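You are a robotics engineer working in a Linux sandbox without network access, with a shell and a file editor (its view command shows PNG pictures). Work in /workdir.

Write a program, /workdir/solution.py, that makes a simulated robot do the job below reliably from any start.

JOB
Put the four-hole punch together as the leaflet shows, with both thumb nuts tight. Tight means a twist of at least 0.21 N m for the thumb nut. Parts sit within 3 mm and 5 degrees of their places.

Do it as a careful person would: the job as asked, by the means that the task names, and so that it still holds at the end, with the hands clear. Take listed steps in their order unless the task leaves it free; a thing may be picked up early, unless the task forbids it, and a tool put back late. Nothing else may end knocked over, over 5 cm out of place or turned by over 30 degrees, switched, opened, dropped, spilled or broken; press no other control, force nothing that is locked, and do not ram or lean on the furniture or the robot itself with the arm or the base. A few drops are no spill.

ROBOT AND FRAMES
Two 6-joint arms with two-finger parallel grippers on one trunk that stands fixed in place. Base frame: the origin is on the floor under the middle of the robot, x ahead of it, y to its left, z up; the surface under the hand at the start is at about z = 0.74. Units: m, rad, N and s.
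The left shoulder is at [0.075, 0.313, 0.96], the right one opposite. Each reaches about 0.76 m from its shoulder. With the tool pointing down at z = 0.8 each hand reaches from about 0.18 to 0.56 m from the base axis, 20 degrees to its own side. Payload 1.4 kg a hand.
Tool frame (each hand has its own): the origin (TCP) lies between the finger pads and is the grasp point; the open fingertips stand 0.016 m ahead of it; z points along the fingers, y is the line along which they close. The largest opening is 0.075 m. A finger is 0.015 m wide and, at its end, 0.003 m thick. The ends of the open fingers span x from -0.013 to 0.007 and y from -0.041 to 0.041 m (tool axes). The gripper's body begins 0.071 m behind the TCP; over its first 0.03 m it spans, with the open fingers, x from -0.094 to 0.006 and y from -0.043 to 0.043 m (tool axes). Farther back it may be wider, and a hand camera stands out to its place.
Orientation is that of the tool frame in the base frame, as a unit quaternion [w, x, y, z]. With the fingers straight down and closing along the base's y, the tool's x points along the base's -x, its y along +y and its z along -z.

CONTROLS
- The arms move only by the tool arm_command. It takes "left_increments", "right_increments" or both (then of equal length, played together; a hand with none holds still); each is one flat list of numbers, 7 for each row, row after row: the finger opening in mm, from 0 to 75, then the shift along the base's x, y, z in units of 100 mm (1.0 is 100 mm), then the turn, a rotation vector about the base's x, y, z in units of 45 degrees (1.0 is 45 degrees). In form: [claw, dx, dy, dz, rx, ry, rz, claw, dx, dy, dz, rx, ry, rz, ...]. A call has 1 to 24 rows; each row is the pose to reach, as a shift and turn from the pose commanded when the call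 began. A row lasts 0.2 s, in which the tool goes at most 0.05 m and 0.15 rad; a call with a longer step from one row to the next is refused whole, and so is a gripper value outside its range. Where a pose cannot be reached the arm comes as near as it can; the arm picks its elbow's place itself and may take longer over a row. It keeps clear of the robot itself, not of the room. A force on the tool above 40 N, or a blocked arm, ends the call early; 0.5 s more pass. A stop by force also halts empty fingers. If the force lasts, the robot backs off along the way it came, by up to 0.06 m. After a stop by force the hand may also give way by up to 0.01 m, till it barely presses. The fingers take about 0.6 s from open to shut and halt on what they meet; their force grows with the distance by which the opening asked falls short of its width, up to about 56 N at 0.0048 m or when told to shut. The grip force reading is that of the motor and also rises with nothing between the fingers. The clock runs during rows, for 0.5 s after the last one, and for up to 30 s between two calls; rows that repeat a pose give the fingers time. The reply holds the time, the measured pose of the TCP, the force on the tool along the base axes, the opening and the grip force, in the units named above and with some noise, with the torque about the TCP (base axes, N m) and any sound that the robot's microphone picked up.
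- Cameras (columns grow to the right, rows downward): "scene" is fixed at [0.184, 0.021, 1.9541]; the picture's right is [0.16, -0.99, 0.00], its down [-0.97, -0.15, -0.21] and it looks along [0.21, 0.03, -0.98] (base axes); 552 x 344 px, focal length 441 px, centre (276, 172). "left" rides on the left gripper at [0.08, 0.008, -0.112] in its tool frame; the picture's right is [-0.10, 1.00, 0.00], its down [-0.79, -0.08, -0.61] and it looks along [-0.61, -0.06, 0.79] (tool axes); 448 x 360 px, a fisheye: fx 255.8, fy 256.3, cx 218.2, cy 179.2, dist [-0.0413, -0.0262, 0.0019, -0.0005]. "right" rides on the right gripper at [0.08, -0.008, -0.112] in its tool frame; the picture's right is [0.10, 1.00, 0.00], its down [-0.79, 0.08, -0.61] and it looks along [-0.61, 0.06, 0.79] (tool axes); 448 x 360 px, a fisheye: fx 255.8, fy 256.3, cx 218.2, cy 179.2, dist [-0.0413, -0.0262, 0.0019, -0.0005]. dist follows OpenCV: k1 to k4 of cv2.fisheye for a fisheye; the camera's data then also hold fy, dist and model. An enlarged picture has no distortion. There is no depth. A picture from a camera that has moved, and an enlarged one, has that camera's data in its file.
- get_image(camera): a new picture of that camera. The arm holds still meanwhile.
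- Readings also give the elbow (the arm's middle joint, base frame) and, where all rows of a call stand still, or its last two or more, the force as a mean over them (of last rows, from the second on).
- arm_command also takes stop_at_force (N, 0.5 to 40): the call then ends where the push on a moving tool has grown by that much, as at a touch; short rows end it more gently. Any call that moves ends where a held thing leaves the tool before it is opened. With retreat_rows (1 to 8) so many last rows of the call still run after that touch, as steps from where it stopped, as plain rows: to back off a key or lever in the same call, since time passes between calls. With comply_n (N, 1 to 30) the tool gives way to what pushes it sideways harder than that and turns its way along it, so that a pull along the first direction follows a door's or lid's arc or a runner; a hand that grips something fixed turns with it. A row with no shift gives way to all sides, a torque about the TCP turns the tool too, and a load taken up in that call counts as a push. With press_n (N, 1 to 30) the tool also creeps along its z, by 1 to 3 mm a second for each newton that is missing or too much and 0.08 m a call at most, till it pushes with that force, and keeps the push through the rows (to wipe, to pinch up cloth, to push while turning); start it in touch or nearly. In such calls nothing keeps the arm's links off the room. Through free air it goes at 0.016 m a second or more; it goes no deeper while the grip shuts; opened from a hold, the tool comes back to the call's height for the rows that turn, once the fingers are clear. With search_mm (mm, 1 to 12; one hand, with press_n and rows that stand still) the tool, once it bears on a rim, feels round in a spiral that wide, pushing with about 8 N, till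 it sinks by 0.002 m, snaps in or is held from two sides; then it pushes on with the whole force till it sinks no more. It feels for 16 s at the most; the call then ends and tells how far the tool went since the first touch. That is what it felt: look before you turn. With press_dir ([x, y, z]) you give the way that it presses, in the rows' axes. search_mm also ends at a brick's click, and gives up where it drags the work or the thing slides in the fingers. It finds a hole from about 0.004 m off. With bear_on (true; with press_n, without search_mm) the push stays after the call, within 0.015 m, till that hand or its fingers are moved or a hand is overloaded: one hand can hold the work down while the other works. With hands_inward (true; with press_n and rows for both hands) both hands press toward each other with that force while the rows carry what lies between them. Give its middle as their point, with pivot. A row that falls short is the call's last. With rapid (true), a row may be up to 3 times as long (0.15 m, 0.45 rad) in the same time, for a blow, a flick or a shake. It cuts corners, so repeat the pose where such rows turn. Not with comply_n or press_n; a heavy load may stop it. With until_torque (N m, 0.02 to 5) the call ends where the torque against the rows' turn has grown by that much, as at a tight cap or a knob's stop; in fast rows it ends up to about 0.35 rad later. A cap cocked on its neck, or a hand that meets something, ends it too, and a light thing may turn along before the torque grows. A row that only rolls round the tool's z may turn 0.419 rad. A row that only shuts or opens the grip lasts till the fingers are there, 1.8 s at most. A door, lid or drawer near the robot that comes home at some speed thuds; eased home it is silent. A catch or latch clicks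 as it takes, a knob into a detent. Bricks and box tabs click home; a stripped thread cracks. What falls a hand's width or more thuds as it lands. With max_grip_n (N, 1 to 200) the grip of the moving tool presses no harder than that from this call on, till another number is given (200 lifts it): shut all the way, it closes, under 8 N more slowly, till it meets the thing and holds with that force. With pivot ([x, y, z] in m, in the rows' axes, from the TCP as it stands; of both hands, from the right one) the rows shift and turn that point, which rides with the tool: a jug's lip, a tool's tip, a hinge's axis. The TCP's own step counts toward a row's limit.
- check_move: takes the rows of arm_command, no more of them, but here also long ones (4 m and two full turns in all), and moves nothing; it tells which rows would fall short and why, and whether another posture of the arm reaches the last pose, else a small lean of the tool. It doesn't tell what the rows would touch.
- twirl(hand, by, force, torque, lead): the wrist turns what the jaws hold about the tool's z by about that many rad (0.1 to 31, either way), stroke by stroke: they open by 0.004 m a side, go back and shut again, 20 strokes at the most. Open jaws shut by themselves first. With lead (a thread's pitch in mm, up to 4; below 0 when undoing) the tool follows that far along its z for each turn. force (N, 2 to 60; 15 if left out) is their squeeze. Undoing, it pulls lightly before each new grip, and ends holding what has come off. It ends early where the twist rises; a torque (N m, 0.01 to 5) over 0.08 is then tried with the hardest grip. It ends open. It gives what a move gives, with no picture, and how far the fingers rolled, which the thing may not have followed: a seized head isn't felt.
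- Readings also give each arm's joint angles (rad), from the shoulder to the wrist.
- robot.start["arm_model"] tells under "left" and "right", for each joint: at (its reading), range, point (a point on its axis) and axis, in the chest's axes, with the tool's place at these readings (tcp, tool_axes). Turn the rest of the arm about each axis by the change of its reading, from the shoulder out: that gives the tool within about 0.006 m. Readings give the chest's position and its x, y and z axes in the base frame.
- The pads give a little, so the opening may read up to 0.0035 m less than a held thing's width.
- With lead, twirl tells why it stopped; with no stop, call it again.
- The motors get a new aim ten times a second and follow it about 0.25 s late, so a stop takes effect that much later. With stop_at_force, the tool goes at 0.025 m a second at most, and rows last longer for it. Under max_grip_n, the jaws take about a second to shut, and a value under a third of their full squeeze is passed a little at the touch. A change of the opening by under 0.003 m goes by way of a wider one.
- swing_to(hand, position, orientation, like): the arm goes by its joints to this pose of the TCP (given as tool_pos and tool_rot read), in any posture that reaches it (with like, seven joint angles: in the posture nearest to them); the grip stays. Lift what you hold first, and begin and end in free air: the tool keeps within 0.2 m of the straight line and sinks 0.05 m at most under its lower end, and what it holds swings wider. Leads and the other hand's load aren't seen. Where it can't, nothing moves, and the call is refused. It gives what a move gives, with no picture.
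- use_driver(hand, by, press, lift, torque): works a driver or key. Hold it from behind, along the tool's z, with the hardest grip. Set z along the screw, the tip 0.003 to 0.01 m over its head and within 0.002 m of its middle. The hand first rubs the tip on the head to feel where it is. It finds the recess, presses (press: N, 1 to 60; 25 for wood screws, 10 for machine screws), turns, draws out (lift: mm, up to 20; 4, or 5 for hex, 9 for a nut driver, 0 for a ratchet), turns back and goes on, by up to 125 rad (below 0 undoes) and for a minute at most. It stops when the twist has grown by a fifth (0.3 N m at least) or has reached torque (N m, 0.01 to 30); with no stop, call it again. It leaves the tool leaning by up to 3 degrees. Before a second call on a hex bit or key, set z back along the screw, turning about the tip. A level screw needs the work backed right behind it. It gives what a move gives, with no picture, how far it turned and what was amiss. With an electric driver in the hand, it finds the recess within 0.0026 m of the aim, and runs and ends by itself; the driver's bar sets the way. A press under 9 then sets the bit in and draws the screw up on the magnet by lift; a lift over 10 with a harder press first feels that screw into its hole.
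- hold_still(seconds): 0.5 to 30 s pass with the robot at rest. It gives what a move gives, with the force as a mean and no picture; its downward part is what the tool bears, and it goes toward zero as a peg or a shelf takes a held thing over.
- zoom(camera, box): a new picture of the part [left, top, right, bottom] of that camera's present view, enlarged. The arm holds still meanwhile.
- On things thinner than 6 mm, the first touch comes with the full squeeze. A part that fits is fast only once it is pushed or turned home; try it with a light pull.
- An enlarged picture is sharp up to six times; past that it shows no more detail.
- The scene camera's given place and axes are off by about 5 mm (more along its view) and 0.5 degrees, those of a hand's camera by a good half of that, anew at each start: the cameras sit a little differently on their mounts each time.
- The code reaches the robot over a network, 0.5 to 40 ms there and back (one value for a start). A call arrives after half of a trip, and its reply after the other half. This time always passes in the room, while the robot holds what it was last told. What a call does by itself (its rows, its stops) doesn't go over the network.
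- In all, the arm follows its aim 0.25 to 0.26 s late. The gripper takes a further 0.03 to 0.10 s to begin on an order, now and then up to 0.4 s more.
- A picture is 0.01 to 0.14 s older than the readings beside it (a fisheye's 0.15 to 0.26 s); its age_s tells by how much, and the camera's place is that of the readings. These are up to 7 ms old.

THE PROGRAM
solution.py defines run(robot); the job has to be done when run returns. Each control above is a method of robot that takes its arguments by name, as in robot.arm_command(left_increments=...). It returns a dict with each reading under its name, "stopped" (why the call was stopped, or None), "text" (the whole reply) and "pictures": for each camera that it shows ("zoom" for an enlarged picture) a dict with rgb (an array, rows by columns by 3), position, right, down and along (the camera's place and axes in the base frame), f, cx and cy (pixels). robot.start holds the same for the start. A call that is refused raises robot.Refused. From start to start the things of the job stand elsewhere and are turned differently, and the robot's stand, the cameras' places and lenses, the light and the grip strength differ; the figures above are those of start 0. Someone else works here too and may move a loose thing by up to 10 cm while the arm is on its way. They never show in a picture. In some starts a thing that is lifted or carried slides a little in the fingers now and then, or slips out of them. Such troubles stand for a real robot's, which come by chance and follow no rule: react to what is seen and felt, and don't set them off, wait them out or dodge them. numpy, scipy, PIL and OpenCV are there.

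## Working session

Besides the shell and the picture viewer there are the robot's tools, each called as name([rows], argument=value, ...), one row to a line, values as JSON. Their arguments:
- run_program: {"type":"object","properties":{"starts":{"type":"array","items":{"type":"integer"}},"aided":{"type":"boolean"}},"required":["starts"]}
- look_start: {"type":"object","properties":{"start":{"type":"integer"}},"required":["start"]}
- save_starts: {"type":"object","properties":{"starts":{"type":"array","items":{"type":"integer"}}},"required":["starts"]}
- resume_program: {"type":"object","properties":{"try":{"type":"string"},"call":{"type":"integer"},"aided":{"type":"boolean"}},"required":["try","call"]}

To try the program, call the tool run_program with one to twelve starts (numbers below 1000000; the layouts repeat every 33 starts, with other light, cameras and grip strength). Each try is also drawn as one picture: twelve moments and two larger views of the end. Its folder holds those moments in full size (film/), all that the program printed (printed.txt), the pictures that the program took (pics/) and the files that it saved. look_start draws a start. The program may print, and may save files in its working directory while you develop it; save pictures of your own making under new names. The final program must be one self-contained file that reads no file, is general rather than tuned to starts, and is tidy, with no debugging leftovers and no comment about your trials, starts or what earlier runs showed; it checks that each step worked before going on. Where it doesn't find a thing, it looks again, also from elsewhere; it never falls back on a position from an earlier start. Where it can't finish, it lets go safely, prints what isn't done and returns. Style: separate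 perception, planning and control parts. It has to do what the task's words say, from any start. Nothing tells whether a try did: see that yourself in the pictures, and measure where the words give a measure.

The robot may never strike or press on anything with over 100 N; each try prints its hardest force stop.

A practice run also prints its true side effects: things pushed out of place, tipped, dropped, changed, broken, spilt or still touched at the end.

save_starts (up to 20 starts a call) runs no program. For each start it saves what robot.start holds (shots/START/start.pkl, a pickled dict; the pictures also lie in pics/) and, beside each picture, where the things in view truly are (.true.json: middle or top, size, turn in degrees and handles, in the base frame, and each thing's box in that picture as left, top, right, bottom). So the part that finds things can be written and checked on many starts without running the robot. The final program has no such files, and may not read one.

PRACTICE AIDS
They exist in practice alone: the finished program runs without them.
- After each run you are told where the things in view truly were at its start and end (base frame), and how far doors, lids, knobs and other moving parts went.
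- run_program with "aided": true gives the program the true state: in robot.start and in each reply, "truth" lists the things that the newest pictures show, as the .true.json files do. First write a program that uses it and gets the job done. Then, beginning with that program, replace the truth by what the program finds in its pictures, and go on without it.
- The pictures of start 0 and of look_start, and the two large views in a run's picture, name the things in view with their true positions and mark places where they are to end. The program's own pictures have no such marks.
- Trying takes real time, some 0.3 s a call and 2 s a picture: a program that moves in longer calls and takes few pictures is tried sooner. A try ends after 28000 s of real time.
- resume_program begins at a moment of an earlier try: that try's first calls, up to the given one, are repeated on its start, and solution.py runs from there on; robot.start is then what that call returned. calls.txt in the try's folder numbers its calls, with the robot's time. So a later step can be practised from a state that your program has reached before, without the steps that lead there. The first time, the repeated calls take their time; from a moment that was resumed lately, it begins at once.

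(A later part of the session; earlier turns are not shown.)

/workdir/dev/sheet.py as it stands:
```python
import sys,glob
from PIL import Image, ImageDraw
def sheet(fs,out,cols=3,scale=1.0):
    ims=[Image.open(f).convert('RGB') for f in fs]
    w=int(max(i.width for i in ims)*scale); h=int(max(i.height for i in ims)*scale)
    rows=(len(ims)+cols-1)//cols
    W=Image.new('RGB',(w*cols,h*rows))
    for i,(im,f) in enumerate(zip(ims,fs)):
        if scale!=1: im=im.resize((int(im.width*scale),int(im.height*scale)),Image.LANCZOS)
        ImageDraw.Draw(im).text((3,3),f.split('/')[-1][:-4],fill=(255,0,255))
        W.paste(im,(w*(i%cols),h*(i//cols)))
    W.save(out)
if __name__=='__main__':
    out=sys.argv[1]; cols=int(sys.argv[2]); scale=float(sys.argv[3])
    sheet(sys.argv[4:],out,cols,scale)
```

```bash
cd /workdir && cat src/f_plan.py
```

```text
from e_scene import *  #DBG


# =============================================================================
# Planning: room for the hand, grasps, moves and routes
# =============================================================================

OPEN = 75 * MM
HOVER = 45 * MM
HAND_OUTLINE = np.vstack([Gripper.finger_skin(OPEN)[::3], Gripper.BODY.skin[::5], Gripper.BODY.pieces[0]])


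def trunk_gap(read):
    """How far the open hand stays in front of the trunk at each tool pose, as the robot reckons it."""
    flat = read.reshape(-1, 4, 4)
    gaps = np.full(len(flat), 1.0)
    near = np.flatnonzero(flat[:, 0, 3] < 0.4)
    x, y, z = np.moveaxis(flat[near, :3, :3] @ HAND_OUTLINE.T + flat[near, :3, 3:], 1, 0)
    (_, front), (_, side), (bottom, top) = TRUNK.shape.boxes[0]
    level = (np.abs(y) < side + 12 * MM) & (z > TABLE + bottom - 12 * MM) & (z < TABLE + top + 12 * MM)
    gaps[near] = np.where(level, x - front, 1.0).min(1)
    return gaps.reshape(read.shape[:-2])


def strain(model, tools):
    """A cost for how near each tool pose takes the arm to its limits, and the hand to the trunk.

    The limits hold both for the posture that is commanded and for the one that the arm truly takes.
    """
    kinematics, posture, true = model.kinematics, model.posture(tools), model.kinematics.backward(tools)
    spare = np.minimum(kinematics.spare(posture) - 0.03, kinematics.spare(true) + 0.01)
    spare[..., 2] = np.minimum(spare[..., 2], (posture[..., 2] - kinematics.LEAST_ELBOW + 0.04) / 3)
    costs = np.where((spare > 0).all(-1), (0.1 / np.maximum(spare, 0.004)).sum(-1) ** 1.5 / 3, np.inf)
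    beyond_reach = np.linalg.norm((kinematics.forward(true) - tools)[..., :3, 3], axis=-1)
    costs += np.interp(true[..., 2], [0, 0.3, 0.5], [10, 2, 0]) + 2 * beyond_reach / MM
    return costs + np.interp(trunk_gap(kinematics.forward(posture)) / MM, [4, 12, 22], [20, 4, 0], left=np.inf)


def ill_luck(model, tools):
    """A cost for tool poses that are like those at which this arm has failed."""
    costs = np.zeros(len(tools))
    for failed in model.failures:
        twists = twist_between(failed, tools) / np.repeat([0.5, 30 * MM], 3)
        costs += 5 * np.exp(-np.square(twists).sum(1))
    return costs


def rate(model, relief, tools, kind):
    """The cost of gripping or letting go of a part at each tool pose; infinite where that can't be done."""
    flat = tools.reshape(-1, 4, 4)
    costs = np.full(len(flat), np.inf)
    some = np.flatnonzero(flat[:, 2, 2] < -0.15)
    if len(some):
        costs[some] = strain(model, flat[some]) + 0.3 * strain(model, raised(flat[some], HOVER))
    some = np.flatnonzero(np.isfinite(costs))
    for first in range(0, len(some), 300):
        batch = some[first:first + 300]
        room = relief.room(model, flat[batch], kind.width + 4 * MM)
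        costs[batch] += np.interp(room / MM, [0, 2, 4, 6, 10], [12, 4, 1.5, 0.6, 0], left=np.inf)
        costs[batch] += 6 * relief.blocks_view(model, flat[batch], HOVER) + ill_luck(model, flat[batch])
        costs[batch] += 0.3 * strain(model, raised(flat[batch], 1.5 * HOVER)).clip(0, 20)
    return costs.reshape(tools.shape[:-2])


def awkwardness(tools, ratings, kind):
    """A cost for fitting a part with a leaning hand, and for having little room to turn a nut."""
    lean = angle_between(tools[..., :3, 2], -UP)
    if kind is not NUT:
        return (lean / 0.3) ** 2
    share = np.isfinite(ratings).mean(1, keepdims=True)
    return np.where(lean < 0.3, (lean / 0.1) ** 2 + 40 * (0.55 - share).clip(0), np.inf)


def opening_for(model, relief, tool, kind):
    """An opening that shares the room at a tool pose between the fingers' insides and outsides."""
    return min(OPEN, kind.width + 5 * MM + max(0, relief.room(model, tool[None], kind.width + 4 * MM)[0]))


@cache
def symmetries(kind):
    """The motions that leave a part looking the same."""
    middle = shift(kind.shape.middle)
    if not kind.small:
        return middle @ pose(about(2, np.pi * np.arange(1 + kind.reversible))) @ inverse(middle)
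    spins = pose(about(2, np.radians(np.arange(0, 360, 12))))
    flip = middle @ pose(about(0, np.pi)) @ inverse(middle)
    return np.concatenate([spins, flip @ spins]) if kind.reversible else spins


SLANT_STEP = np.radians(7.5)


@cache
def grasps(kind):
    """Tool poses in a part's frame, in the order of their slant about the closing line, and a cost for each.

    A pin whose head hides its shank from the hand's camera doesn't show how it leans.
    """
    count = 7 if not kind.small else 12 if kind.reversible else 24
    poses, costs = [], []
    offsets = [0] if kind.small else np.array([0, -15, 15, -30, 30]) * MM
    for yaw, offset in itertools.product([0] if kind.small else [0, np.pi], offsets):
        for slant in np.arange(-count, count + 1) * SLANT_STEP:
            rotation = tool_rotation(yaw, slant)
            sine, cosine = abs(np.sin(slant)), abs(np.cos(slant))
            pad = 16 * MM - (5.5 - 6.5 * cosine) / sine * MM if kind.small and sine > 0.75 else 9 * MM
            corners = (np.array([(-7 * MM, 0, 16 * MM - pad), (6 * MM, 0, 16 * MM - pad)]) @ rotation.T)[:, 2]
            upright = abs(slant) < np.pi / 2 + 0.01
            height = kind.grip - corners.min() if upright else kind.shape.height - 2.5 * MM - corners.max()
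            poses.append(pose(rotation, [offset, kind.shape.middle[1], height]) @ shift([0, 0, -pad]))
            end_on = kind is PIN and angle_between(carry(poses[-1], Gripper.EYE) - kind.grip * UP, UP) < 0.27
            costs.append(min(slant ** 2, 1.5) + (offset / (12 * MM)) ** 2 + 25 * end_on)
    return np.array(poses), np.array(costs)


@dataclass
class Station:
    """A pose at which a part is taken up or put down, and by how much it may lean when let go."""

    place: np.ndarray
    slack: float = 0.0
    final: bool = False


@dataclass
class Move:
    """One arm takes a part up at a tool pose and brings it to a station."""

    model: ArmModel
    tool: np.ndarray
    station: Station
    cost: float


@dataclass
class Stroke:
    """One arm draws a part along with its fingertips, from a tool pose and by a way."""

    model: ArmModel
    tool: np.ndarray
    way: np.ndarray
    cost: float


class Planner:
    """Finds the cheapest way to bring a part to one of its places, by way of the table if need be."""

    RELAY_COST = 5.0

    def __init__(self, models, thing, others, bare):
        self.models, self.thing, self.kind = models, thing, thing.kind
        self.relief = Relief(others)
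        self.bare = bare
        self.grasps, self.grasp_costs = grasps(self.kind)
        self._ratings = {}
        # A lying part may be seen a little too low, which would leave the fingertips no room under it.
        sunk = self.relief.depths(thing.place[None], thing.shape.skin)[0, 0]
        lying = self.kind.small and abs(thing.place[2, 2]) < 0.5
        self.start = Station(raised(thing.place, sunk if lying and 0 < sunk < 5 * MM else 0.0))

    def tools(self, station):
        return station.place @ symmetries(self.kind)[:, None] @ self.grasps

    def ratings(self, station):
        """The cost for each arm, symmetry and grasp at a station."""
        key = station.place.tobytes()
        if key not in self._ratings:
            tools = self.tools(station)
            self._ratings[key] = np.array([rate(model, self.relief, tools, self.kind) for model in self.models])
            if station.final:
                self._ratings[key] = 2 * self._ratings[key] + awkwardness(tools, self._ratings[key], self.kind)
        return self._ratings[key]

    def taking(self, station):
        return self.ratings(station).min(1) + self.grasp_costs

    def leaving(self, station):
        costs = self.ratings(station).min(1)
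        steps = np.arange(-int(station.slack / SLANT_STEP), int(station.slack / SLANT_STEP) + 1)
        return ndimage.grey_erosion(costs, structure=-2.0 * steps[None] ** 2, mode="nearest")

    def free_spots(self, radius, most):
        """Well spread points on the bare table, around the middle, with that much free room."""
        chart = self.relief.chart
        taken = (self.relief.layers[0].reshape(chart.shape) > TABLE + MM) | ~self.bare
        room = cv2.distanceTransform(np.uint8(~taken), cv2.DIST_L2, 3).ravel() * chart.cell
        cells = np.flatnonzero(room > radius)
        points = chart.point(cells)
        merit = np.minimum(room[cells], radius + 30 * MM) - 0.12 * np.linalg.norm(points - [0.35, 0], axis=1)
        spots = []
        while len(spots) < most and np.isfinite(merit).any():
            spots.append(points[merit.argmax()])
            merit[np.linalg.norm(points - spots[-1], axis=1) < 70 * MM] = -np.inf
        return spots

    def standing_relays(self):
        slack = {PIN: 0, SPRING: SLANT_STEP}.get(self.kind, 2 * SLANT_STEP)
        return [Station(on_table(*spot, 0), slack + 1e-6) for spot in self.free_spots(35 * MM, 24)]

    def lying_relays(self):
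        lean = pose(about(1, np.radians(82 if self.kind is PIN else 90))) @ shift(-self.kind.shape.middle)
        lean = raised(lean, -carry(lean, self.kind.shape.corners)[:, 2].min())
        return [Station(on_table(*spot, yaw) @ lean, 3 * SLANT_STEP + 1e-6)
                for spot in self.free_spots(55 * MM, 6) for yaw in np.arange(6) * np.pi / 3]

    def bar_relays(self):
        places = on_table(*grid(np.arange(0.24, 0.6, 0.015), np.arange(-0.3, 0.31, 0.03),
                                np.radians(np.arange(0, 180 if self.kind.reversible else 360, 15))).T)
        skin = self.kind.shape.skin[self.kind.shape.skin[:, 2] == 0]
        places = places[self.relief.depths(places, skin)[4] < MM]
        ends = self.relief.chart.pixels(rotate(places[:, None], self.kind.shape.bounds) + places[:, None, :3, 3])
        ends = np.clip(ends.round().astype(int), 0, np.array(self.bare.shape[::-1]) - 1)
        places = places[self.bare[ends[..., 1], ends[..., 0]].all(1)]
        return [Station(place) for place in places[::1 + len(places) // 120]]

    def cheapest(self, goals, relays):
        start, stations = self.start, relays + goals
        taking = np.array([self.taking(station) for station in [start] + relays])
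        leaving = np.array([self.leaving(station) for station in stations])
        moves = (taking[:, None] + leaving[None]).min((2, 3))
        to_go = np.r_[np.full(len(relays), np.inf), np.zeros(len(goals))]
        for _ in range(3):
            to_go[:len(relays)] = (moves[1:] + to_go).min(1) + self.RELAY_COST * (3 if self.kind is PIN else 1)
        best = (moves[0] + to_go).argmin()
        arm, grasp = np.unravel_index((taking[0] + leaving[best]).argmin(), leaving[best].shape)
        tool = self.tools(start)[self.ratings(start)[arm, :, grasp].argmin(), grasp]
        return Move(self.models[arm], tool, stations[best], moves[0, best] + to_go[best])

    def first_move(self, goals):
        """The first move on the cheapest way to a goal; None if there is no way."""
        relays = []
        move = self.cheapest(goals, relays)
        for more, tolerable in self.relay_choices():
            if move.cost > tolerable and np.isfinite(self.taking(self.start)).any():
                relays += more()
                move = self.cheapest(goals, relays)
        return move if np.isfinite(move.cost) else None

    def relay_choices(self):
        """Ways to put the part down in between, each with the cost from which it is worth a thought."""
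        return ((self.standing_relays, 12), (self.lying_relays, 40)) if self.kind.small else ((self.bar_relays, 14),)

    def way_out(self, model, held):
        """The handiest station on the table for a part that is held at a pose in the tool frame."""
        for more, _ in self.relay_choices():
            stations = more()
            costs = [setting_down(model, self.relief, held, station)[0] + 0.1 * rank * self.kind.small
                     for rank, station in enumerate(stations)]
            if np.isfinite(costs).any():
                return stations[np.argmin(costs)]
        return None

    def rakes(self, yaw):
        """Tool poses from which the shut fingertips draw the part away from a yaw, and a cost for each.

        The tips either reach behind the part, or dip into a hole in its top.
        """
        middle, corners, ahead = self.thing.middle, self.thing.corners, about(2, yaw)[:, 0]
        pitches, rolls = np.radians(grid(np.arange(0, 61, 5), [-90, -70, -45, 0, 45, 70, 90])).T
        rotations = tool_rotation(yaw, pitches) @ about(2, rolls)
        fingers = rotate(rotations[:, None], Gripper.finger_skin(0))
        tips = fingers[np.arange(len(fingers)), fingers[..., 2].argmin(1)]
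        holes = np.r_[middle[:2], corners[:, 2].max()][None] if self.kind.small else carry(
            self.thing.place, grid(np.multiply(HOLES[1:3], MM), [0], self.kind.shape.boxes[0, 2, 1:]))
        sunk = min(9 * MM, holes[0, 2] - corners[:, 2].min() - 3.5 * MM)
        beyond = ((corners - middle) @ ahead).max() + 5 * MM + sunk * np.tan(pitches)
        points = [np.r_[middle[:2], holes[0, 2] - sunk] + np.outer(beyond, ahead) - tips]
        points += [hole - 5 * MM * UP + 2 * MM * ahead - tips for hole in holes]
        costs = pitches + (pitches / 0.55) ** 4 + 12 * (np.arange(len(points)) > 0)[:, None]
        return pose(np.concatenate([rotations] * len(points)), np.vstack(points)), costs.ravel()

    def raking(self):
        """A stroke that draws a part which no grasp reaches to a better place; a bar is drawn across its length."""
        strokes = []
        across = yaw_of(self.thing.place) + np.array([-1, 1]) * np.pi / 2
        for yaw, model in itertools.product(np.radians(np.arange(0, 360, 10)) if self.kind.small else across, self.models):
            ways = np.outer([-45 * MM, -32 * MM, -20 * MM], about(2, yaw)[:, 0])
            ways = ways[self.relief.depths(shift(ways) @ self.start.place, self.kind.shape.skin)[0] < 3 * MM]
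            if not len(ways):
                continue
            way, (tools, costs) = ways[0], self.rakes(yaw)
            costs = costs + strain(model, tools) + strain(model, shift(way) @ tools) + ill_luck(model, tools)
            for part in (0, 0.5, 1) if np.isfinite(costs.min()) else ():
                costs[self.relief.room(model, shift(part * way) @ tools, 0) < 2 * MM] = np.inf
            if np.isfinite(costs.min()):
                to_go = min(self.taking(Station(shift(way) @ self.start.place)).min(), 60) - 500 * np.linalg.norm(way)
                strokes.append(Stroke(model, tools[costs.argmin()], way, costs.min() + to_go))
        return min(strokes, key=lambda stroke: stroke.cost, default=None)


def setting_down(model, relief, held, station):
    """The cost and the best tool pose for putting a part, held at a pose in the tool frame, down at a station."""
    steps = np.arange(-int(station.slack / 0.04), int(station.slack / 0.04) + 1) * 0.04
    hinge = unit(held.place[1, :3])
    leans = pose(turn(np.outer(steps, hinge)))
    places = station.place @ symmetries(held.kind)[:, None] @ leans
    lowest = (places[..., 2, :3] @ held.shape.corners.T).min(-1) + places[..., 2, 3]
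    places = raised(places, carry(station.place, held.shape.corners)[:, 2].min() - lowest)
    tools = places @ inverse(held.place)
    costs = rate(model, relief, raised(tools, 5 * MM), held.kind) + 2 * (steps / SLANT_STEP) ** 2
    return costs.min(), tools.reshape(-1, 4, 4)[costs.argmin()]


def roomiest(model, relief, tools, load):
    """Of some tool poses, the first that has the most room for the arm, the hand and its load."""
    hand = relief.room(model, tools, load.kind.width)
    touching = relief.depths(raised(tools @ load.place, 8 * MM), load.shape.skin)[2] > 0
    costs = np.minimum(strain(model, tools), 50) + 100 * touching + 100 * (hand < 0) + 300 * (6 * MM - hand).clip(0)
    return tools[(costs + 0.5 * np.arange(len(tools))).argmin()]


def spun(tool, point, angles):
    """A pose turned about the upright through a point."""
    return shift(point) @ pose(about(2, angles)) @ shift(-point) @ tool


def widest_stroke(model, relief, tool, point, opening):
    """The first and last angle of the longest clockwise turn that the hand can make about a point.

    More strain is put up with where that turn would be short.
    """
    angles, first, last = np.radians(np.arange(360, -360, -5)), 0.0, 0.0
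    tools = spun(tool, point, angles)
    costs = np.where(relief.room(model, tools, opening) >= 0, strain(model, tools), np.inf)
    for tolerable in (4, 12):
        runs, count = ndimage.label(costs < costs.min() + tolerable)
        if count and first - last < np.pi:
            first, last = angles[runs == 1 + np.bincount(runs)[1:].argmax()][[0, -1]]
    return first, last


def lookout(model, relief, now, part, across, seen_from):
    """The cost and the best tool pose for a look at a part: from a new side, and if it can be, across the punch."""
    standoff = 55 * MM + part.shape.height / 2 if part.kind.small else 0.13
    rotations = tool_rotation(*grid(np.radians(np.arange(0, 360, 10)), np.radians([-10, 0, 10, 20, 30, 40])).T)
    tools = pose(rotations, part.middle) @ shift([0, 0, -standoff])
    rays = unit(part.middle - (tools @ model.mount)[:, :3, 3])
    costs = strain(model, tools) + 0.7 * np.abs(model.posture(tools) - model.posture(now)).max(1)
    costs += (3 if part.kind.small else 6) * (0.8 - np.abs(rays @ across)).clip(0)
    for eye in seen_from:
        costs += 100 * (0.5 - angle_between(rays, part.middle - eye)).clip(0)
    costs[relief.room(model, tools, OPEN) < 10 * MM] = np.inf
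    return costs.min(), tools[costs.argmin()]


def route(model, relief, start, end, points):
    """A dense path that takes the points, given in the tool frame, up over everything and down again."""
    first, last = model.kinematics.allowed(model.posture(np.array([start, end])))
    parts = np.linspace(0, 1, 50)[:, None]
    middle = (first + last) / 2
    tucked = np.r_[middle[0], 0.55, 1.25, 0.9, 0, middle[5]]
    options = []
    for pull in (0, 0.5, 1):
        path = model.from_posture(first + parts * (last - first) + pull * np.sin(np.pi * parts) * (tucked - middle))
        lowest = (path[:, 2, :3] @ points.T).min(1) + path[:, 2, 3]
        need = np.maximum(relief.depths(path, points)[-1] + 22 * MM, TABLE + 70 * MM - lowest).clip(0)
        lift = ndimage.uniform_filter1d(ndimage.maximum_filter1d(need, 15), 9)
        path = raised(path, lift)
        options.append((lift.max() + 0.04 * pull + 0.02 * np.isinf(strain(model, path)).sum(), len(options), path))
    path = min(options)[2]
    return np.concatenate([line(start, path[0]), path, line(path[-1], end)])


def line(start, end):
    return twisted(start, np.linspace(0, 1, 11)[1:, None] * twist_between(start, end))
```

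```bash
cd /workdir && ls runs/039_start17/film | head -20; ls runs/039_start17/dbg | sed -n '48,80p' | tr '\n' ' '; sed -n '262,272p' runs/039_start17/calls.txt | cut -c1-400; grep -n "class Gripper" -A50 src/b_shapes.py | cut -c1-150
```

```text
00_0s.png
01_23s.png
02_50s.png
03_99s.png
04_132s.png
05_173s.png
06_233s.png
07_293s.png
08_365s.png
09_469s.png
10_636s.png
11_762s.png
0048_ref.jpg 0049_done.jpg 0050_pre.jpg 0051_pre.jpg 0053_pre.jpg 0055_pre.jpg 0057_pre.jpg 0058_pre.jpg 0059_pre.jpg 0061_pre.jpg 0063_pre.jpg 0064_pre.jpg 0065_pre.jpg 0066_pre.jpg around0052.pkl around0060.pkl around0067.pkl ck_end.pkl ck_survey.pkl done0008.pkl done0015.pkl done0022.pkl done0029.pkl done0042.pkl done0049.pkl held0003.pkl held0004.pkl held0010.pkl held0011.pkl held0017.pkl held0018.pkl held0024.pkl held0025.pkl 262 368.7 s arm_command
263 368.7 s zoom
264 370.5 s arm_command
265 370.5 s zoom
266 371.8 s arm_command
267 377.1 s arm_command
268 378.6 s arm_command
269 381.1 s arm_command
270 382.5 s arm_command
271 384.2 s arm_command
272 390.6 s arm_command
282:class Gripper:
283-    """The hand's shape in the tool frame."""
284-
285-    # Sections of a finger from its tip back: z, x of the far edge, x of the near edge, thickness.
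286-    SECTIONS = np.array([(16, -7, 6, 2.8), (0, -19, 6.5, 5.5), (-10, -28, 7, 7.5), (-25, -45, 7, 14),
287-                         (-40, -70, 7, 21), (-50, -96, 7, 25), (-62, -96, 7, 26)]) * MM
288-    BODY = Shape([(-96, 7, -46, 46, -84, -60), (-92, -60, -16, 16, -115, -85), (-15, 85, -5, 5, -128, -117)],
289-                 [(-44, 0, -190, -85, 31)])
290-    CAMERA = Shape([(-14, 14, -14, 14, -24, 0)])
291-    EYE = np.array([80, 0, -112]) * MM
292-
293-    @classmethod
294-    def finger_pieces(cls, opening):
295-        pieces = []
296-        for side in (-1, 1):
297-            rings = [grid([far, near], side * (opening / 2 + np.array([0, thickness])), [z])
298-                     for z, far, near, thickness in cls.SECTIONS]
299-            pieces += [np.vstack(pair) for pair in zip(rings, rings[1:])]
300-        return pieces
301-
302-    @classmethod
303-    def finger_skin(cls, opening):
304-        points = []
305-        for z in np.array([16, 13, 10, 6, 2, -3, -9, -16, -24, -32, -41, -50]) * MM:
306-            far, near, thickness = (np.interp(-z, -cls.SECTIONS[:, 0], cls.SECTIONS[:, i]) for i in (1, 2, 3))
307-            across = np.linspace(far, near, 4 + int((near - far) / (16 * MM)))
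308-            points.append(grid(across, np.outer([-1, 1], [opening / 2, opening / 2 + thickness]).ravel(), [z]))
309-        return np.vstack(points)
310-
311-    @classmethod
312-    def body_skin(cls, mount):
313-        return np.vstack([cls.BODY.skin, carry(mount, cls.CAMERA.skin)])
314-
315-    @staticmethod
316-    def finger_outline(opening):
317-        """The edges of both fingers that stand out in the hand's camera."""
318-        corners = np.array([(-45, 0, -35), (-6.5, 0, 16), (5.5, 0, 16), (5.5, 2.5, 16), (6, 7, -10), (6.5, 15, -29)])
319-        chains = [(corners + [0, opening / MM / 2, 0]) * [1, side, 1] for side in (-1, 1)]
320-        return Shape(lines=[line for chain in chains for line in zip(chain, chain[1:])])
```

```bash
cd /workdir && python3 dev/sheet.py /tmp/w/s.png 2 1.0 runs/039_start17/dbg/0050_pre.jpg runs/039_start17/dbg/0057_pre.jpg runs/039_start17/film/08_365s.png runs/039_start17/film/09_469s.png; grep -h "rake\|raked" runs/03[3459]_start*/log.txt -H | cut -c1-150 | sed 's/runs.//; s/.log.txt//' | head -60
```

```text
033_start0: 1394  135 1126 PICK spring left [323.4  45.5 746.4] tilt 91 cost 60.3 pitch 0 elbow 1.47 rake
033_start0: 1416  135 1134  raked [-42.3 -15.4  -0. ] [ 7.  -6.  -5.6 -0.8 -0.1 -1. ] [1.3, -0.9, -0.3]
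033_start0: 1471  139 1163 PICK spring left [546.6 182.  746.1] tilt 89 cost 60.8 pitch 0 elbow 0.86 rake
033_start0: 1489  139 1171  raked [ -7.8 -44.3  -0. ] [ 11.6 -28.1   6.7   7.9   3.7   9.7] [-2.5, 1.8, 3.2]
033_start12: 2032  195 1491 PICK spring left [394.9   3.  747. ] tilt 94 cost 1.7 pitch 5 elbow 1.20 rake
033_start12: 2047  202 1499 PICK spring left [397.8   1.5 747.1] tilt 89 cost 2.3 pitch 0 elbow 0.77 rake
033_start12: 2067  202 1507  raked [-7.8 44.3 -0. ] [-10.7   6.8   1.6   0.   -0.3  -1.6] [-1.0, 0.9, -0.3]
033_start12: 2185  224 1621 PICK spring left [373.2  91.4 746.3] tilt 91 cost 60.3 pitch 0 elbow 1.34 rake
033_start12: 2201  225 1629  raked [-44.3  -7.8  -0. ] [ 4.  -8.4 -1.6  0.2 -0.2 -0.7] [1.3, -0.1, 0.1]
033_start12: 2237  233 1642 PICK spring left [348.7  76.7 746.2] tilt 91 cost 60.3 pitch 0 elbow 1.44 rake
033_start12: 2254  233 1650  raked [15.4 42.3 -0. ] [-0.2  7.   3.  -0.5  1.9 -1.9] [1.7, -0.7, -0.3]
033_start12: 2627  255 1898 PICK spring left [384.3  12.4 747. ] tilt 92 cost 60.5 pitch 0 elbow 1.11 rake
033_start12: 2888  287 2187 PICK spring right [321.4 -49.8 746.5] tilt 93 cost 60.4 pitch 0 elbow 1.86 rake
033_start12: 2908  288 2196  raked [28.9 34.5 -0. ] [ 4.6 -4.7 -2.7  1.4 -1.  -0.1] [-1.4, -1.5, 0.8]
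033_start12: 3243  321 2522 PICK spring right [308.6 -14.9 746.5] tilt 91 cost 60.3 pitch 0 elbow 1.47 rake
033_start12: 3270  325 2530 PICK spring left [310.3 -11.6 745.7] tilt 87 cost 60.4 pitch 0 elbow 1.22 rake
033_start9: 1609  128 1140 PICK spring left [324.6  10.3 747. ] tilt 92 cost 60.3 pitch 0 elbow 1.31 rake
033_start9: 1638  129 1148  raked [-42.3 -15.4  -0. ] [ 0.9  9.2 -3.7 -1.9 -0.8 -1.6] [0.8, -0.7, 0.0]
033_start9: 1660  136 1158 PICK spring right [292.3  -9.6 746.1] tilt 89 cost 60.3 pitch 0 elbow 1.36 rake
035_start10: 1766  126 1032 PICK pin left [405.3 214.8 756.9] tilt 110 cost 10.1 pitch 5 elbow 1.44 rake
035_start10: 1937  178 1205 PICK pin left [409.5 179.6 763.8] tilt 84 cost 1.5 pitch 5 elbow 1.29 rake
035_start11:  754   44  459 PICK thumb nut right [ 722.  -524.6  746.6] tilt 0 cost 3.1 pitch 55 elbow 0.54 rake
035_start11:  770   44  467  raked [-45.  -0.  -0.] [-22.   -6.3  -9.2   7.3   2.    7.8] [0.5, 0.7, -0.7]
035_start17:  499  106  377 PICK collar left [784.  345.4 745.9] tilt 0 cost 11.0 pitch 60 elbow 0.68 rake
035_start17:  517  106  385  raked [-44.3  -7.8  -0. ] [ 1.5  6.4 -4.8 -0.1 -2.  -2.2] [2.7, 0.2, -0.6]
035_start17:  520  108  387 PICK collar left [747.  337.6 743.8] tilt 1 cost 61.6 pitch 55 elbow 0.72 rake
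035_start17:  559  111  443 PICK collar left [775.3 343.2 745.6] tilt 0 cost 5.5 pitch 60 elbow 0.37 rake
035_start17:  578  111  451  raked [-39.   22.5  -0. ] [  4.4 -23.5  -4.2   2.8  -0.7   4.9] [2.7, 0.0, -1.0]
035_start17:  660  117  561 PICK collar left [810.9 393.1 745.6] tilt 0 cost 113.0 pitch 60 elbow 0.29 rake
035_start17:  679  117  569  raked [-44.3   7.8  -0. ] [-3.5  4.9  1.5 -0.5  1.3 -3.3] [1.4, 0.1, -1.4]
035_start17:  712  121  620 PICK collar left [809.8 391.1 746. ] tilt 0 cost 76.3 pitch 60 elbow 0.32 rake
035_start17:  731  121  628  raked [-44.3   7.8  -0. ] [-4.   6.5 -0.4 -1.6  1.5 -4. ] [2.0, -0.1, -1.2]
035_start17:  764  124  679 PICK collar left [808.9 393.9 745.4] tilt 0 cost 74.8 pitch 60 elbow 0.33 rake
035_start17:  783  124  687  raked [-44.3   7.8  -0. ] [ 0.1  6.5  2.6 -1.4  1.3 -3.3] [1.6, -0.2, -0.7]
035_start17:  816  128  738 PICK collar left [806.8 393.6 745.8] tilt 0 cost 71.9 pitch 60 elbow 0.38 rake
035_start17:  836  128  746  raked [-44.3   7.8  -0. ] [-0.4  4.5 -0.2 -1.6  0.4 -4.5] [2.3, 0.6, -0.9]
035_start17:  839  129  748 PICK collar left [768.9 402.7 743.4] tilt 0 cost 69.6 pitch 60 elbow 0.78 rake
035_start17:  854  129  756  raked [-45.  -0.  -0.] [-0.7  6.2 -5.  -1.9  0.3 -4.6] [1.0, -0.8, -0.7]
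035_start17:  857  130  758 PICK collar left [728.9 402.7 743.4] tilt 0 cost 69.4 pitch 45 elbow 0.77 rake
035_start17:  894  133  814 PICK collar left [805.2 393.6 745.6] tilt 0 cost 25.3 pitch 60 elbow 0.39 rake
035_start17:  913  134  822  raked [-45.  -0.  -0.] [-3.1  4.8 -2.  -0.8  1.8 -4.3] [1.6, -0.7, -0.8]
035_start6:  262   37  240 PICK die left [687.3 208.7 751.9] tilt 84 cost 3.2 pitch 45 elbow 0.86 rake
035_start6:  283   37  248  raked [-44.3   7.8  -0. ] [ -3.4 -14.7  -1.9   3.5   1.1   2.5] [0.7, -0.1, 0.2]
035_start6:  299   40  257 PICK die left [659.5 216.2 748.4] tilt 93 cost 3.4 pitch 40 elbow 0.86 rake
035_start6:  316   41  265  raked [-44.3   7.8  -0. ] [ -5.5 -12.7  -2.7   3.1   1.1   2.7] [1.4, -0.2, -0.3]
035_start8: 1440   77  829 PICK spring left [767.1 289.8 753. ] tilt 0 cost 3.4 pitch 60 elbow 0.56 rake
035_start8: 1459   78  837  raked [-44.3  -7.8  -0. ] [ -3.9 -14.1  -1.8  -0.4  -0.5   1.7] [1.9, 0.6, -0.4]
039_start17:  359   67  260 PICK collar left [785.3 345.5 745.2] tilt 0 cost 2.3 pitch 55 elbow 0.62 rake
039_start17:  381   68  269  raked [-44.3  -7.8  -0. ] [-0.1  5.7  2.7 -1.8 -1.5 -4.8] [1.6, 0.3, -0.7]
039_start17:  384   69  271 PICK collar left [748.7 337.9 743.3] tilt 1 cost 54.6 pitch 40 elbow 0.57 rake
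039_start17:  407   71  283 PICK collar left [773.3 351.7 750.7] tilt 0 cost -3.5 pitch 60 elbow 0.52 rake
039_start17:  450   87  339 PICK collar left [781.3 345.8 745.6] tilt 0 cost 1.0 pitch 50 elbow 0.52 rake
039_start17:  485   87  348  raked [-44.3  -7.8  -0. ] [ 3.3  7.4  2.4 -1.6 -0.7 -4.1] [1.5, 0.8, -0.4]
039_start17:  518  106  399 PICK collar left [781.1 344.4 745.5] tilt 0 cost 0.9 pitch 50 elbow 0.52 rake
039_start17:  557  106  408  raked [-44.3  -7.8  -0. ] [ 2.9  5.7  1.2 -2.2 -1.9 -3.4] [1.3, 0.3, -0.6]
039_start17:  560  107  410 PICK collar left [745.2 337.4 743.3] tilt 1 cost 54.1 pitch 40 elbow 0.64 rake
039_start17:  577  108  418  raked [-42.3 -15.4  -0. ] [ 2.2  8.3 -0.  -0.8 -0.7 -2.4] [1.6, -0.5, -0.8]
039_start17:  580  109  420 PICK collar left [708.6 324.1 743.3] tilt 1 cost 52.0 pitch 30 elbow 0.63 rake
039_start17:  642  135  487 PICK collar left [777.1 343.2 745.3] tilt 0 cost 1.3 pitch 50 elbow 0.58 rake
039_start17:  688  136  496  raked [-44.3  -7.8  -0. ] [-0.1  6.7  4.1 -0.7 -1.7 -3.7] [1.7, 0.5, 0.2]
```

View /tmp/w/s.png

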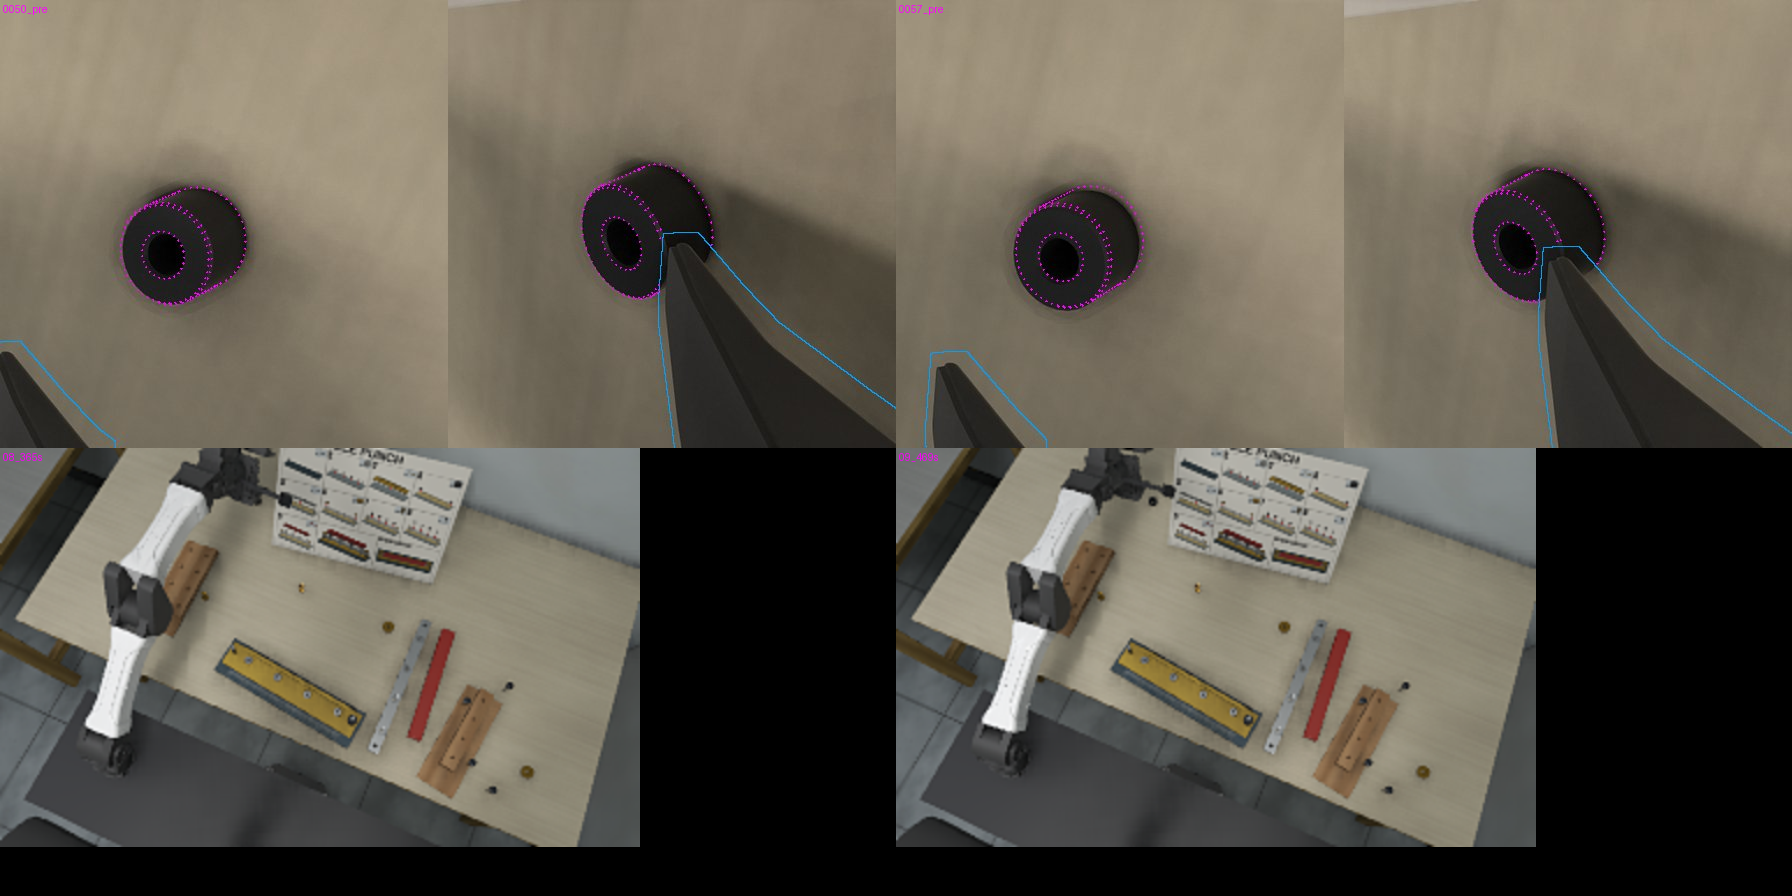

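```bash
cd /workdir && awk '$3>=730 && $3<=945' runs/039_start18/log.txt | grep -v "blob\|cand\|nut stroke" | cut -c1-190 | head -120
```

```text
 1244   99  730 PICK spring right [386.  176.  747.4] tilt 90 cost 12.0 pitch 38 elbow 1.19 final
 1252   99  735   close 2 t85 343 c0.75 e0.81 fit 0.79
 1252  101  735   close 2 t88 303 c0.66 e0.68 fit 0.66
 1252  101  735   close 2 t89 302 c0.65 e0.67 fit 0.65
 1252  101  735   close 2 t95 296 c0.76 e0.82 fit 0.77
 1252  102  735   close 2 t0 284 c0.62 e0.55 fit 0.51
 1252  102  735   close 2 t96 268 c0.71 e0.78 fit 0.75
 1252  102  735   close 2 t47 128 c0.59 e0.49 fit 0.46
 1252  103  735   close 2 t16 105 c0.56 e0.46 fit 0.44
 1252  103  735  delta [-0.1  0.  -4.9 -0.4 -1.6 -0.5] truth [384. 170. 747.] tilt 90 yaw 150.0 err [ 1.5  4.4 -0.1]
 1264  103  738  closed 0.0142 57.3 miss [ 0.1 -1.9  2.7  0.2  0.   0. ]
 1265  103  740  held [-3.9 -0.  17. ] [ 1874.2    -6.5 -1427.8    -1.7     0.1    -1.1] 0.98 truth [381. 169. 771.] tilt 90 yaw 150.0 err [ 3.2  3.5 -0.3]
 1270  104  742  held [-5.5  0.2 15.9] [-626.7   -2.   473.5   -0.3   -0.    -0.2] 0.93 truth [ 474. -201.  830.] tilt 179 yaw -180.0 err [ 3.8  3.  -0.7]
 1270  104  743  ref 0.76 762 [ 1.1 12.6 -6.7  3.1  1.9  0.7] sd [2.6 1.7 1.1 0.2 0.2 0.4]
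 1274  104  745   gap [1.3 1.3] [-7.5 14.  -0.3  5.4 -8.8  1.3] [-0.3, -1.3, 2.6]
 1275  104  746   sound [-1.7 -1.7] ray [ 17.1 -29.  -94.2] slide [ 0. -0.]
 1280  104  747   settled [ 0.3 -0.   7.9  0.7 -1.1  7.1]
 1281  104  748   gap [-0.1 -0.1] [-9.4 11.5  3.1 -0.7 -2.3 -0.1] [-2.8, 0.3, 2.8]
 1285  104  752  ref 0.64 594 [-1.2  7.2 -1.8 -0.2  1.5  3.6] sd [2.  1.7 1.8 0.2 0.2 0.5]
 1290  104  754  ref 0.63 1438 [  4.8 -19.2   8.8  -0.6  -4.   -4.5] sd [1.1 2.  1.5 0.2 0.1 0.2]
 1290  105  754  done spring 125 2 0.68 [   -9.4    -5.3 -2337.3     0.5     0.9    -0. ] True truth [ 480. -201.  806.] tilt 180 yaw -180.0 err [ 1.4  0.5 -2. ]
 1290  105  754 SEATED spring
 1290  106  754 PICK pin right [ 565.  -208.6  766.6] tilt 0 cost 2.0 pitch 15 elbow 0.81 final
 1298  107  758   close 2 t1 380 c0.56 e0.65 fit 0.75
 1298  107  758  delta [-1.7  5.8  0.   0.8 -0.3 -2.2] truth [ 566. -210.  764.] tilt 0 yaw -49.0 err [-0.   1.1  0.5]
 1305  107  761  closed 0.0147 57.5 miss [ 4.1 -0.9  0.4  0.1 -0.2  1.7]
 1307  107  763  held [ 5.4  0.1 29.4] [ 16.2   1.9 -17.3  -2.2  -0.7   4.2] 0.88 truth [ 564. -210.  787.] tilt 1 yaw -49.0 err [ 2.7  1.2 -3.5]
 1309  107  765  held [ 3.2 -0.2 33.6] [ 0.7 -1.1 -0.7 -0.1  0.   0.2] 0.87 truth [ 474. -202.  866.] tilt 0 yaw -55.0 err [ 2.7  1.6 -3.1]
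 1309  107  766  ref 0.79 1672 [ 7.5 -4.2  3.9  0.1  0.7  0.1] sd [1.8 1.7 0.9 0.1 0.1 0.3]
 1313  107  768   gap [9.8 9.8] [ 3.1  4.7  3.7  0.6 20.7  9.9] [0.3, -0.5, 3.1]
 1314  107  769   gap [9.4 9.4] [ 3.   2.7  3.7  0.8 20.7  9.5] [-0.5, -0.6, 7.0]
 1316  107  770   sound [-4.6 -4.6] ray [ 49.4  -0.8 -86.9] slide [ 0.9 -0. ]
 1321  107  771   settled [-3.5  4.4 -1.3 -0.6  0.7 47.5]
 1323  107  772   gap [27.5 27.5] [-3.5  4.4 -1.3 -0.6 -0.4 27.5] [-0.3, -0.4, 0.4]
 1325  107  773   gap [11. 11.] [-3.6  2.3 -1.4 -0.3 -0.3 11. ] [0.8, -1.2, 11.6]
 1337  107  776   gap [0.9 0.9] [-3.5  0.2 -1.3  1.7 -1.9  0.9] [-0.6, 0.3, 0.9]
 1338  107  777   gap [-0.4 -0.4] [-3.5  0.2 -1.3  1.9 -2.3 -0.4] [-0.4, 1.0, 10.0]
 1343  108  781  ref 0.79 1538 [-2.  -0.8 -2.3 -0.7 -0.9  4.7] sd [1.4 1.5 0.9 0.1 0.1 0.2]
 1345  108  783  ref 0.72 1296 [-10.3  -6.4  -0.9   0.8   0.6  -1.1] sd [1.5 2.3 2.1 0.3 0.1 0.2]
 1345  108  783  done pin 132 2 0.80 [-49.    7.5   0.   -0.4  -2.1  -0.2] True truth [ 478. -200.  806.] tilt 0 yaw -55.0 err [-0.1  1.2 -0.6]
 1345  108  783 SEATED pin
 1345  108  783 PICK pin right [ 628.  -432.4  764.3] tilt 0 cost 4.3 pitch 30 elbow 0.77 final
 1352  109  787   close 2 t1 334 c0.52 e0.53 fit 0.60
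 1352  110  787   close 2 t1 347 c0.53 e0.55 fit 0.62
 1352  110  787   close 2 t25 171 c0.77 e0.49 fit 0.49
 1352  110  787   close 2 t34 144 c0.82 e0.46 fit 0.41
 1352  110  787   close 2 t19 143 c0.67 e0.44 fit 0.60
 1352  110  787   close 2 t35 139 c0.85 e0.44 fit 0.32
 1352  110  787   close 2 t34 135 c0.82 e0.44 fit 0.34
 1352  110  787  delta [ 4.4 12.4 -0.1 -0.  -1.4 -1.6] truth [ 629. -433.  764.] tilt 0 yaw -97.0 err [-0.8 -0.9 -1.3]
 1361  110  790  closed 0.0145 56.7 miss [ 2.8 -4.8  0.4  0.6 -0.2  4. ]
 1363  111  792  in hand wide 0.74 -> 0.75 [-3.4 -3.3  8.7 -0.9  0.5  2. ]
 1363  111  792  held [ 9.1  0.1 26.2] [-3.7 -1.8  8.5 -0.8  0.5  1.9] 0.74 truth [ 627. -433.  788.] tilt 1 yaw -97.0 err [ 1.5 -0.2 -1.9]
 1367  111  794  held [ 8.4  0.4 28.1] [ 0.5 -1.9 -1.1 -0.2 -0.1  0.2] 0.92 truth [ 473. -122.  867.] tilt 1 yaw -67.0 err [ 2.8  1.3 -2.2]
 1367  111  795  ref 0.87 1432 [ 2.2 -5.9  1.2  0.5  0.1  0.3] sd [2.1 1.9 1.4 0.1 0.1 0.2]
 1371  111  797   gap [10.4 10.4] [-0.5 -6.1  0.4  8.8 20.  10.4] [0.5, -0.3, 3.5]
 1372  111  798   gap [10.3 10.3] [ -0.4 -16.9   1.1  12.2  20.5  10.4] [0.3, -0.5, 3.0]
 1374  111  799   sound [-3.7 -3.7] ray [ 60.1  13.  -78.9] slide [0.7 0.2]
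 1379  111  800   settled [-2.9 12.   0.9 -2.5  0.  46.3]
 1381  111  801   gap [27.7 27.7] [-3.8  3.7 -1.  -0.9 -0.3 27.7] [0.3, 0.9, 0.2]
 1383  111  802   gap [3.2 3.2] [-0.9 -3.2 -0.   2.   0.1  3.3] [0.1, 0.3, 2.2]
 1384  111  803   gap [2.4 2.4] [-1.5 -9.5 -1.9  3.4 -0.1  2.5] [-3.6, -1.0, 8.9]
 1389  112  807  ref 0.85 1356 [-2.2 -2.7 -1.6 -0.8 -0.2  3.5] sd [1.8 1.8 1.3 0.1 0.1 0.1]
 1391  112  809  ref 0.68 1233 [-0.8 -6.5  0.4  1.1  1.1 -1.5] sd [1.5 2.3 2.2 0.2 0.1 0.1]
 1391  113  809  seat wide 0.57 -> 0.60 [-9.   2.4 -0.  -0.7 -0.1 -0.3] [202.7  -6.3   0.6  -0.5   9.8 -24. ]
 1391  113  809  done pin 139 2 0.57 [-9.   2.4 -0.  -0.7 -0.1 -0.3] True truth [ 478. -120.  806.] tilt 0 yaw -68.0 err [ 1.4  2.4 -1. ]
 1395  114  811  ref 0.82 1368 [-0.4 10.1 -2.8 -1.6 -1.1  2.1] sd [1.7 1.8 1.1 0.1 0.2 0.2]
 1395  115  811  seat wide 0.60 -> 0.67 [-33.   -2.7  -0.   -0.4  -1.7  -0.1] [ 151.5 -122.5   -1.9    4.9    5.5  -26. ]
 1395  116  811  done pin 141 3 0.67 [ 151.5 -122.5   -1.9    4.9    5.5  -26. ] False truth [ 478. -120.  806.] tilt 0 yaw -68.0 err [  1.8  -1.3 -25.1]
 1395  116  811 SETBACK the pin doesn't sit right
 1395  116  811 PICK pin right [ 638.7 -187.8  764.5] tilt 0 cost 4.4 pitch 30 elbow 0.73 final
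 1404  116  815   close 2 t1 386 c0.54 e0.61 fit 0.77
 1404  117  815  delta [ 1.9 19.5 -0.   2.4 -1.3 -2.4] truth [ 640. -189.  764.] tilt 0 yaw -140.0 err [ 1.6 -0.1 -2. ]
 1412  117  818  closed 0.0147 57.2 miss [ 2.9 -1.  -0.3 -0.9 -0.2  3.1]
 1415  117  820  held [11.1  0.  26.2] [-6.2 -0.9 14.2 -1.1  0.7  1.5] 0.92 truth [ 637. -190.  788.] tilt 1 yaw -140.0 err [ 3.1  1.  -2.5]
 1418  117  822  held [ 9.9  0.4 27.7] [-0.1  0.9  0.2  0.2 -0.  -0.3] 0.94 truth [ 473. -122.  866.] tilt 0 yaw -133.0 err [ 3.1  1.9 -2.8]
 1418  117  823  ref 0.87 1419 [ 1.4 -5.3  2.9  0.4  0.9  0.1] sd [2.2 1.9 1.4 0.1 0.1 0.2]
 1422  117  825   gap [10.8 10.8] [  0.8 -10.1   3.9   8.8  20.4  10.8] [-0.5, -1.0, 3.7]
 1423  117  826   gap [10.5 10.5] [  2.8 -21.2   5.1  11.9  21.3  10.5] [-0.4, -0.6, 4.7]
 1425  117  827   sound [-3.5 -3.5] ray [ 59.7  12.9 -79.2] slide [0.7 0.1]
 1430  117  828   settled [-1.9  8.1 -1.9 -1.9 -0.2 47. ]
 1431  117  829   gap [37.2 37.2] [ 5.9  2.2  4.5 -1.5  2.6 37.2] [-0.7, 0.2, 8.3]
 1433  117  831  held [10.1  0.4 27.4] [ 2.2 -2.  -5.  -0.2 -0.2  0.2] 0.90 truth [ 472. -118.  861.] tilt 0 yaw -133.0 err [ 3.6  1.6 -2.5]
 1433  117  832  ref 0.86 1379 [ 0.3 -1.9 -1.1 -0.4 -0.6  3.7] sd [2.3 1.9 1.6 0.1 0.1 0.1]
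 1437  117  834   gap [10.5 10.5] [ -0.8 -10.5   2.5   9.2  19.9  10.6] [-1.5, -0.4, 1.3]
 1438  117  835   gap [10.4 10.4] [ -0.4 -16.9   5.   11.3  20.1  10.4] [0.2, -0.6, 3.2]
 1440  117  836   sound [-3.6 -3.6] ray [ 59.6  13.1 -79.2] slide [0.7 0.2]
 1445  117  837   settled [ 1.9 11.2  2.   0.1  1.4 46.6]
 1446  117  838   gap [37. 37.] [11.6 -9.7  7.4  3.1  4.7 37. ] [-1.2, 0.5, 6.6]
 1448  117  840  held [10.   0.3 27.6] [ 1.2 -0.4 -2.8 -0.  -0.1  0.1] 0.90 truth [ 474. -117.  861.] tilt 0 yaw -133.0 err [ 3.5  1.6 -2. ]
 1448  118  841  ref 0.84 1353 [-0.4  0.4  0.8 -0.8  0.   3.6] sd [2.4 1.9 1.6 0.1 0.1 0.2]
 1452  118  843   gap [10.2 10.2] [ -3.2 -10.9   2.5   9.2  19.7  10.2] [-3.5, -2.1, 1.7]
 1453  118  844   gap [10.4 10.4] [ -2.4 -17.4   3.   10.8  20.   10.5] [0.2, -0.6, 2.8]
 1455  118  845   sound [-3.6 -3.6] ray [ 59.6  13.1 -79.2] slide [0.7 0.2]
 1460  118  846   settled [-5.3  9.5  2.8 -3.9  1.2 46.1]
 1462  118  847   gap [36.7 36.7] [-1.3  6.3  2.1 -3.9  0.8 36.7] [-1.5, 0.1, 6.8]
 1464  118  849  held [10.   0.3 27.7] [ 1.5 -1.8 -3.5 -0.1 -0.1  0. ] 0.91 truth [ 471. -120.  862.] tilt 1 yaw -133.0 err [ 4.   1.2 -2.2]
 1464  118  850  ref 0.85 1406 [ 0.3 -0.4 -2.4 -0.4 -0.9  3.5] sd [2.3 1.9 1.5 0.1 0.1 0.1]
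 1467  118  852   gap [10.8 10.8] [-1.3 -7.1  3.4  8.1 19.8 10.8] [0.1, 0.0, 2.6]
 1468  118  853   gap [10.5 10.5] [  0.5 -20.1   4.4  11.8  20.5  10.5] [0.4, -0.3, 5.4]
 1470  118  854   sound [-3.5 -3.5] ray [ 59.4  13.2 -79.3] slide [0.7 0.1]
 1475  118  855   settled [-7.1  5.6 -3.  -4.3 -0.3 48.2]
 1477  118  856   gap [37.1 37.1] [-3.7  5.  -0.1 -4.5  0.5 37. ] [-1.2, -0.1, 5.8]
 1479  118  858  held [10.   0.2 27.7] [ 0.2  7.  -0.4  0.4 -0.1 -0.4] 0.92 truth [ 471. -123.  862.] tilt 1 yaw -133.0 err [ 2.4  1.9 -2.7]
 1479  118  859  ref 0.85 1419 [-0.3 -0.3  1.  -1.1  0.3  3.6] sd [2.2 1.9 1.5 0.1 0.1 0.1]
 1482  118  861   gap [10.9 10.9] [ 2.3 -2.8  2.4  7.6 20.8 11. ] [-1.8, -0.4, 1.6]
 1484  118  862   gap [10.6 10.6] [  2.8 -11.7   3.1  10.2  21.1  10.6] [-1.2, -0.9, 3.5]
 1486  118  863   sound [-3.4 -3.4] ray [ 59.7  13.3 -79.1] slide [0.6 0.1]
 1490  118  864   settled [-0.4 13.5  2.8 -0.1  1.5 45.6]
 1492  119  865   gap [37.1 37.1] [ 4.6 -0.2  6.7  1.6  4.1 37.1] [-2.2, 0.3, 5.8]
 1494  119  866 SETBACK the pin doesn't go into its seat
 1495  119  868  held [10.3  0.2 27.4] [ 0.2 -3.2 -0.5 -0.2  0.   0.2] 0.91 truth [ 475. -116.  862.] tilt 0 yaw -133.0 err [ 2.8  1.5 -2.3]
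 1498  119  870  held [10.1  0.2 27.6] [ 0.3 -3.8 -0.6 -0.2 -0.   0.3] 0.95 truth [350.  62. 792.] tilt 1 yaw -104.0 err [ 3.2  4.1 -1.3]
 1538  121  924 spot base 0.67 [478. -74.] -90
 1538  124  924 punch fits ['0.50', '0.50', '0.28'] [ 0.  -0.  -1.9  0.5  0.2 -0. ]
 1545  124  926  ref 0.62 1294 [-0.8 -5.1  2.1 -1.4  0.4  0.4] sd [1.8 2.6 1.8 0.2 0.1 0.2]
 1548  124  928  ref 0.66 1224 [ -1.6  -3.9 -11.7   3.   -0.5  -1.1] sd [1.7 2.3 2.3 0.4 0.1 0.3]
 1548  125  928  done spring 159 2 0.75 [   -4.4     6.5 -1569.4    -2.      0.7    -0.5] True truth [478.  41. 806.] tilt 0 yaw 179.0 err [ 2.7  1.7 -1.2]
 1550  125  930  ref 0.77 1352 [  1.1 -13.3  -4.9   1.9  -0.4  -1.2] sd [1.3 2.4 1.9 0.2 0.1 0.1]
 1553  126  932  ref 0.71 1225 [-3.5 -0.1  7.6 -3.2  2.8  0.8] sd [1.5 2.4 2.  0.2 0.1 0.1]
```

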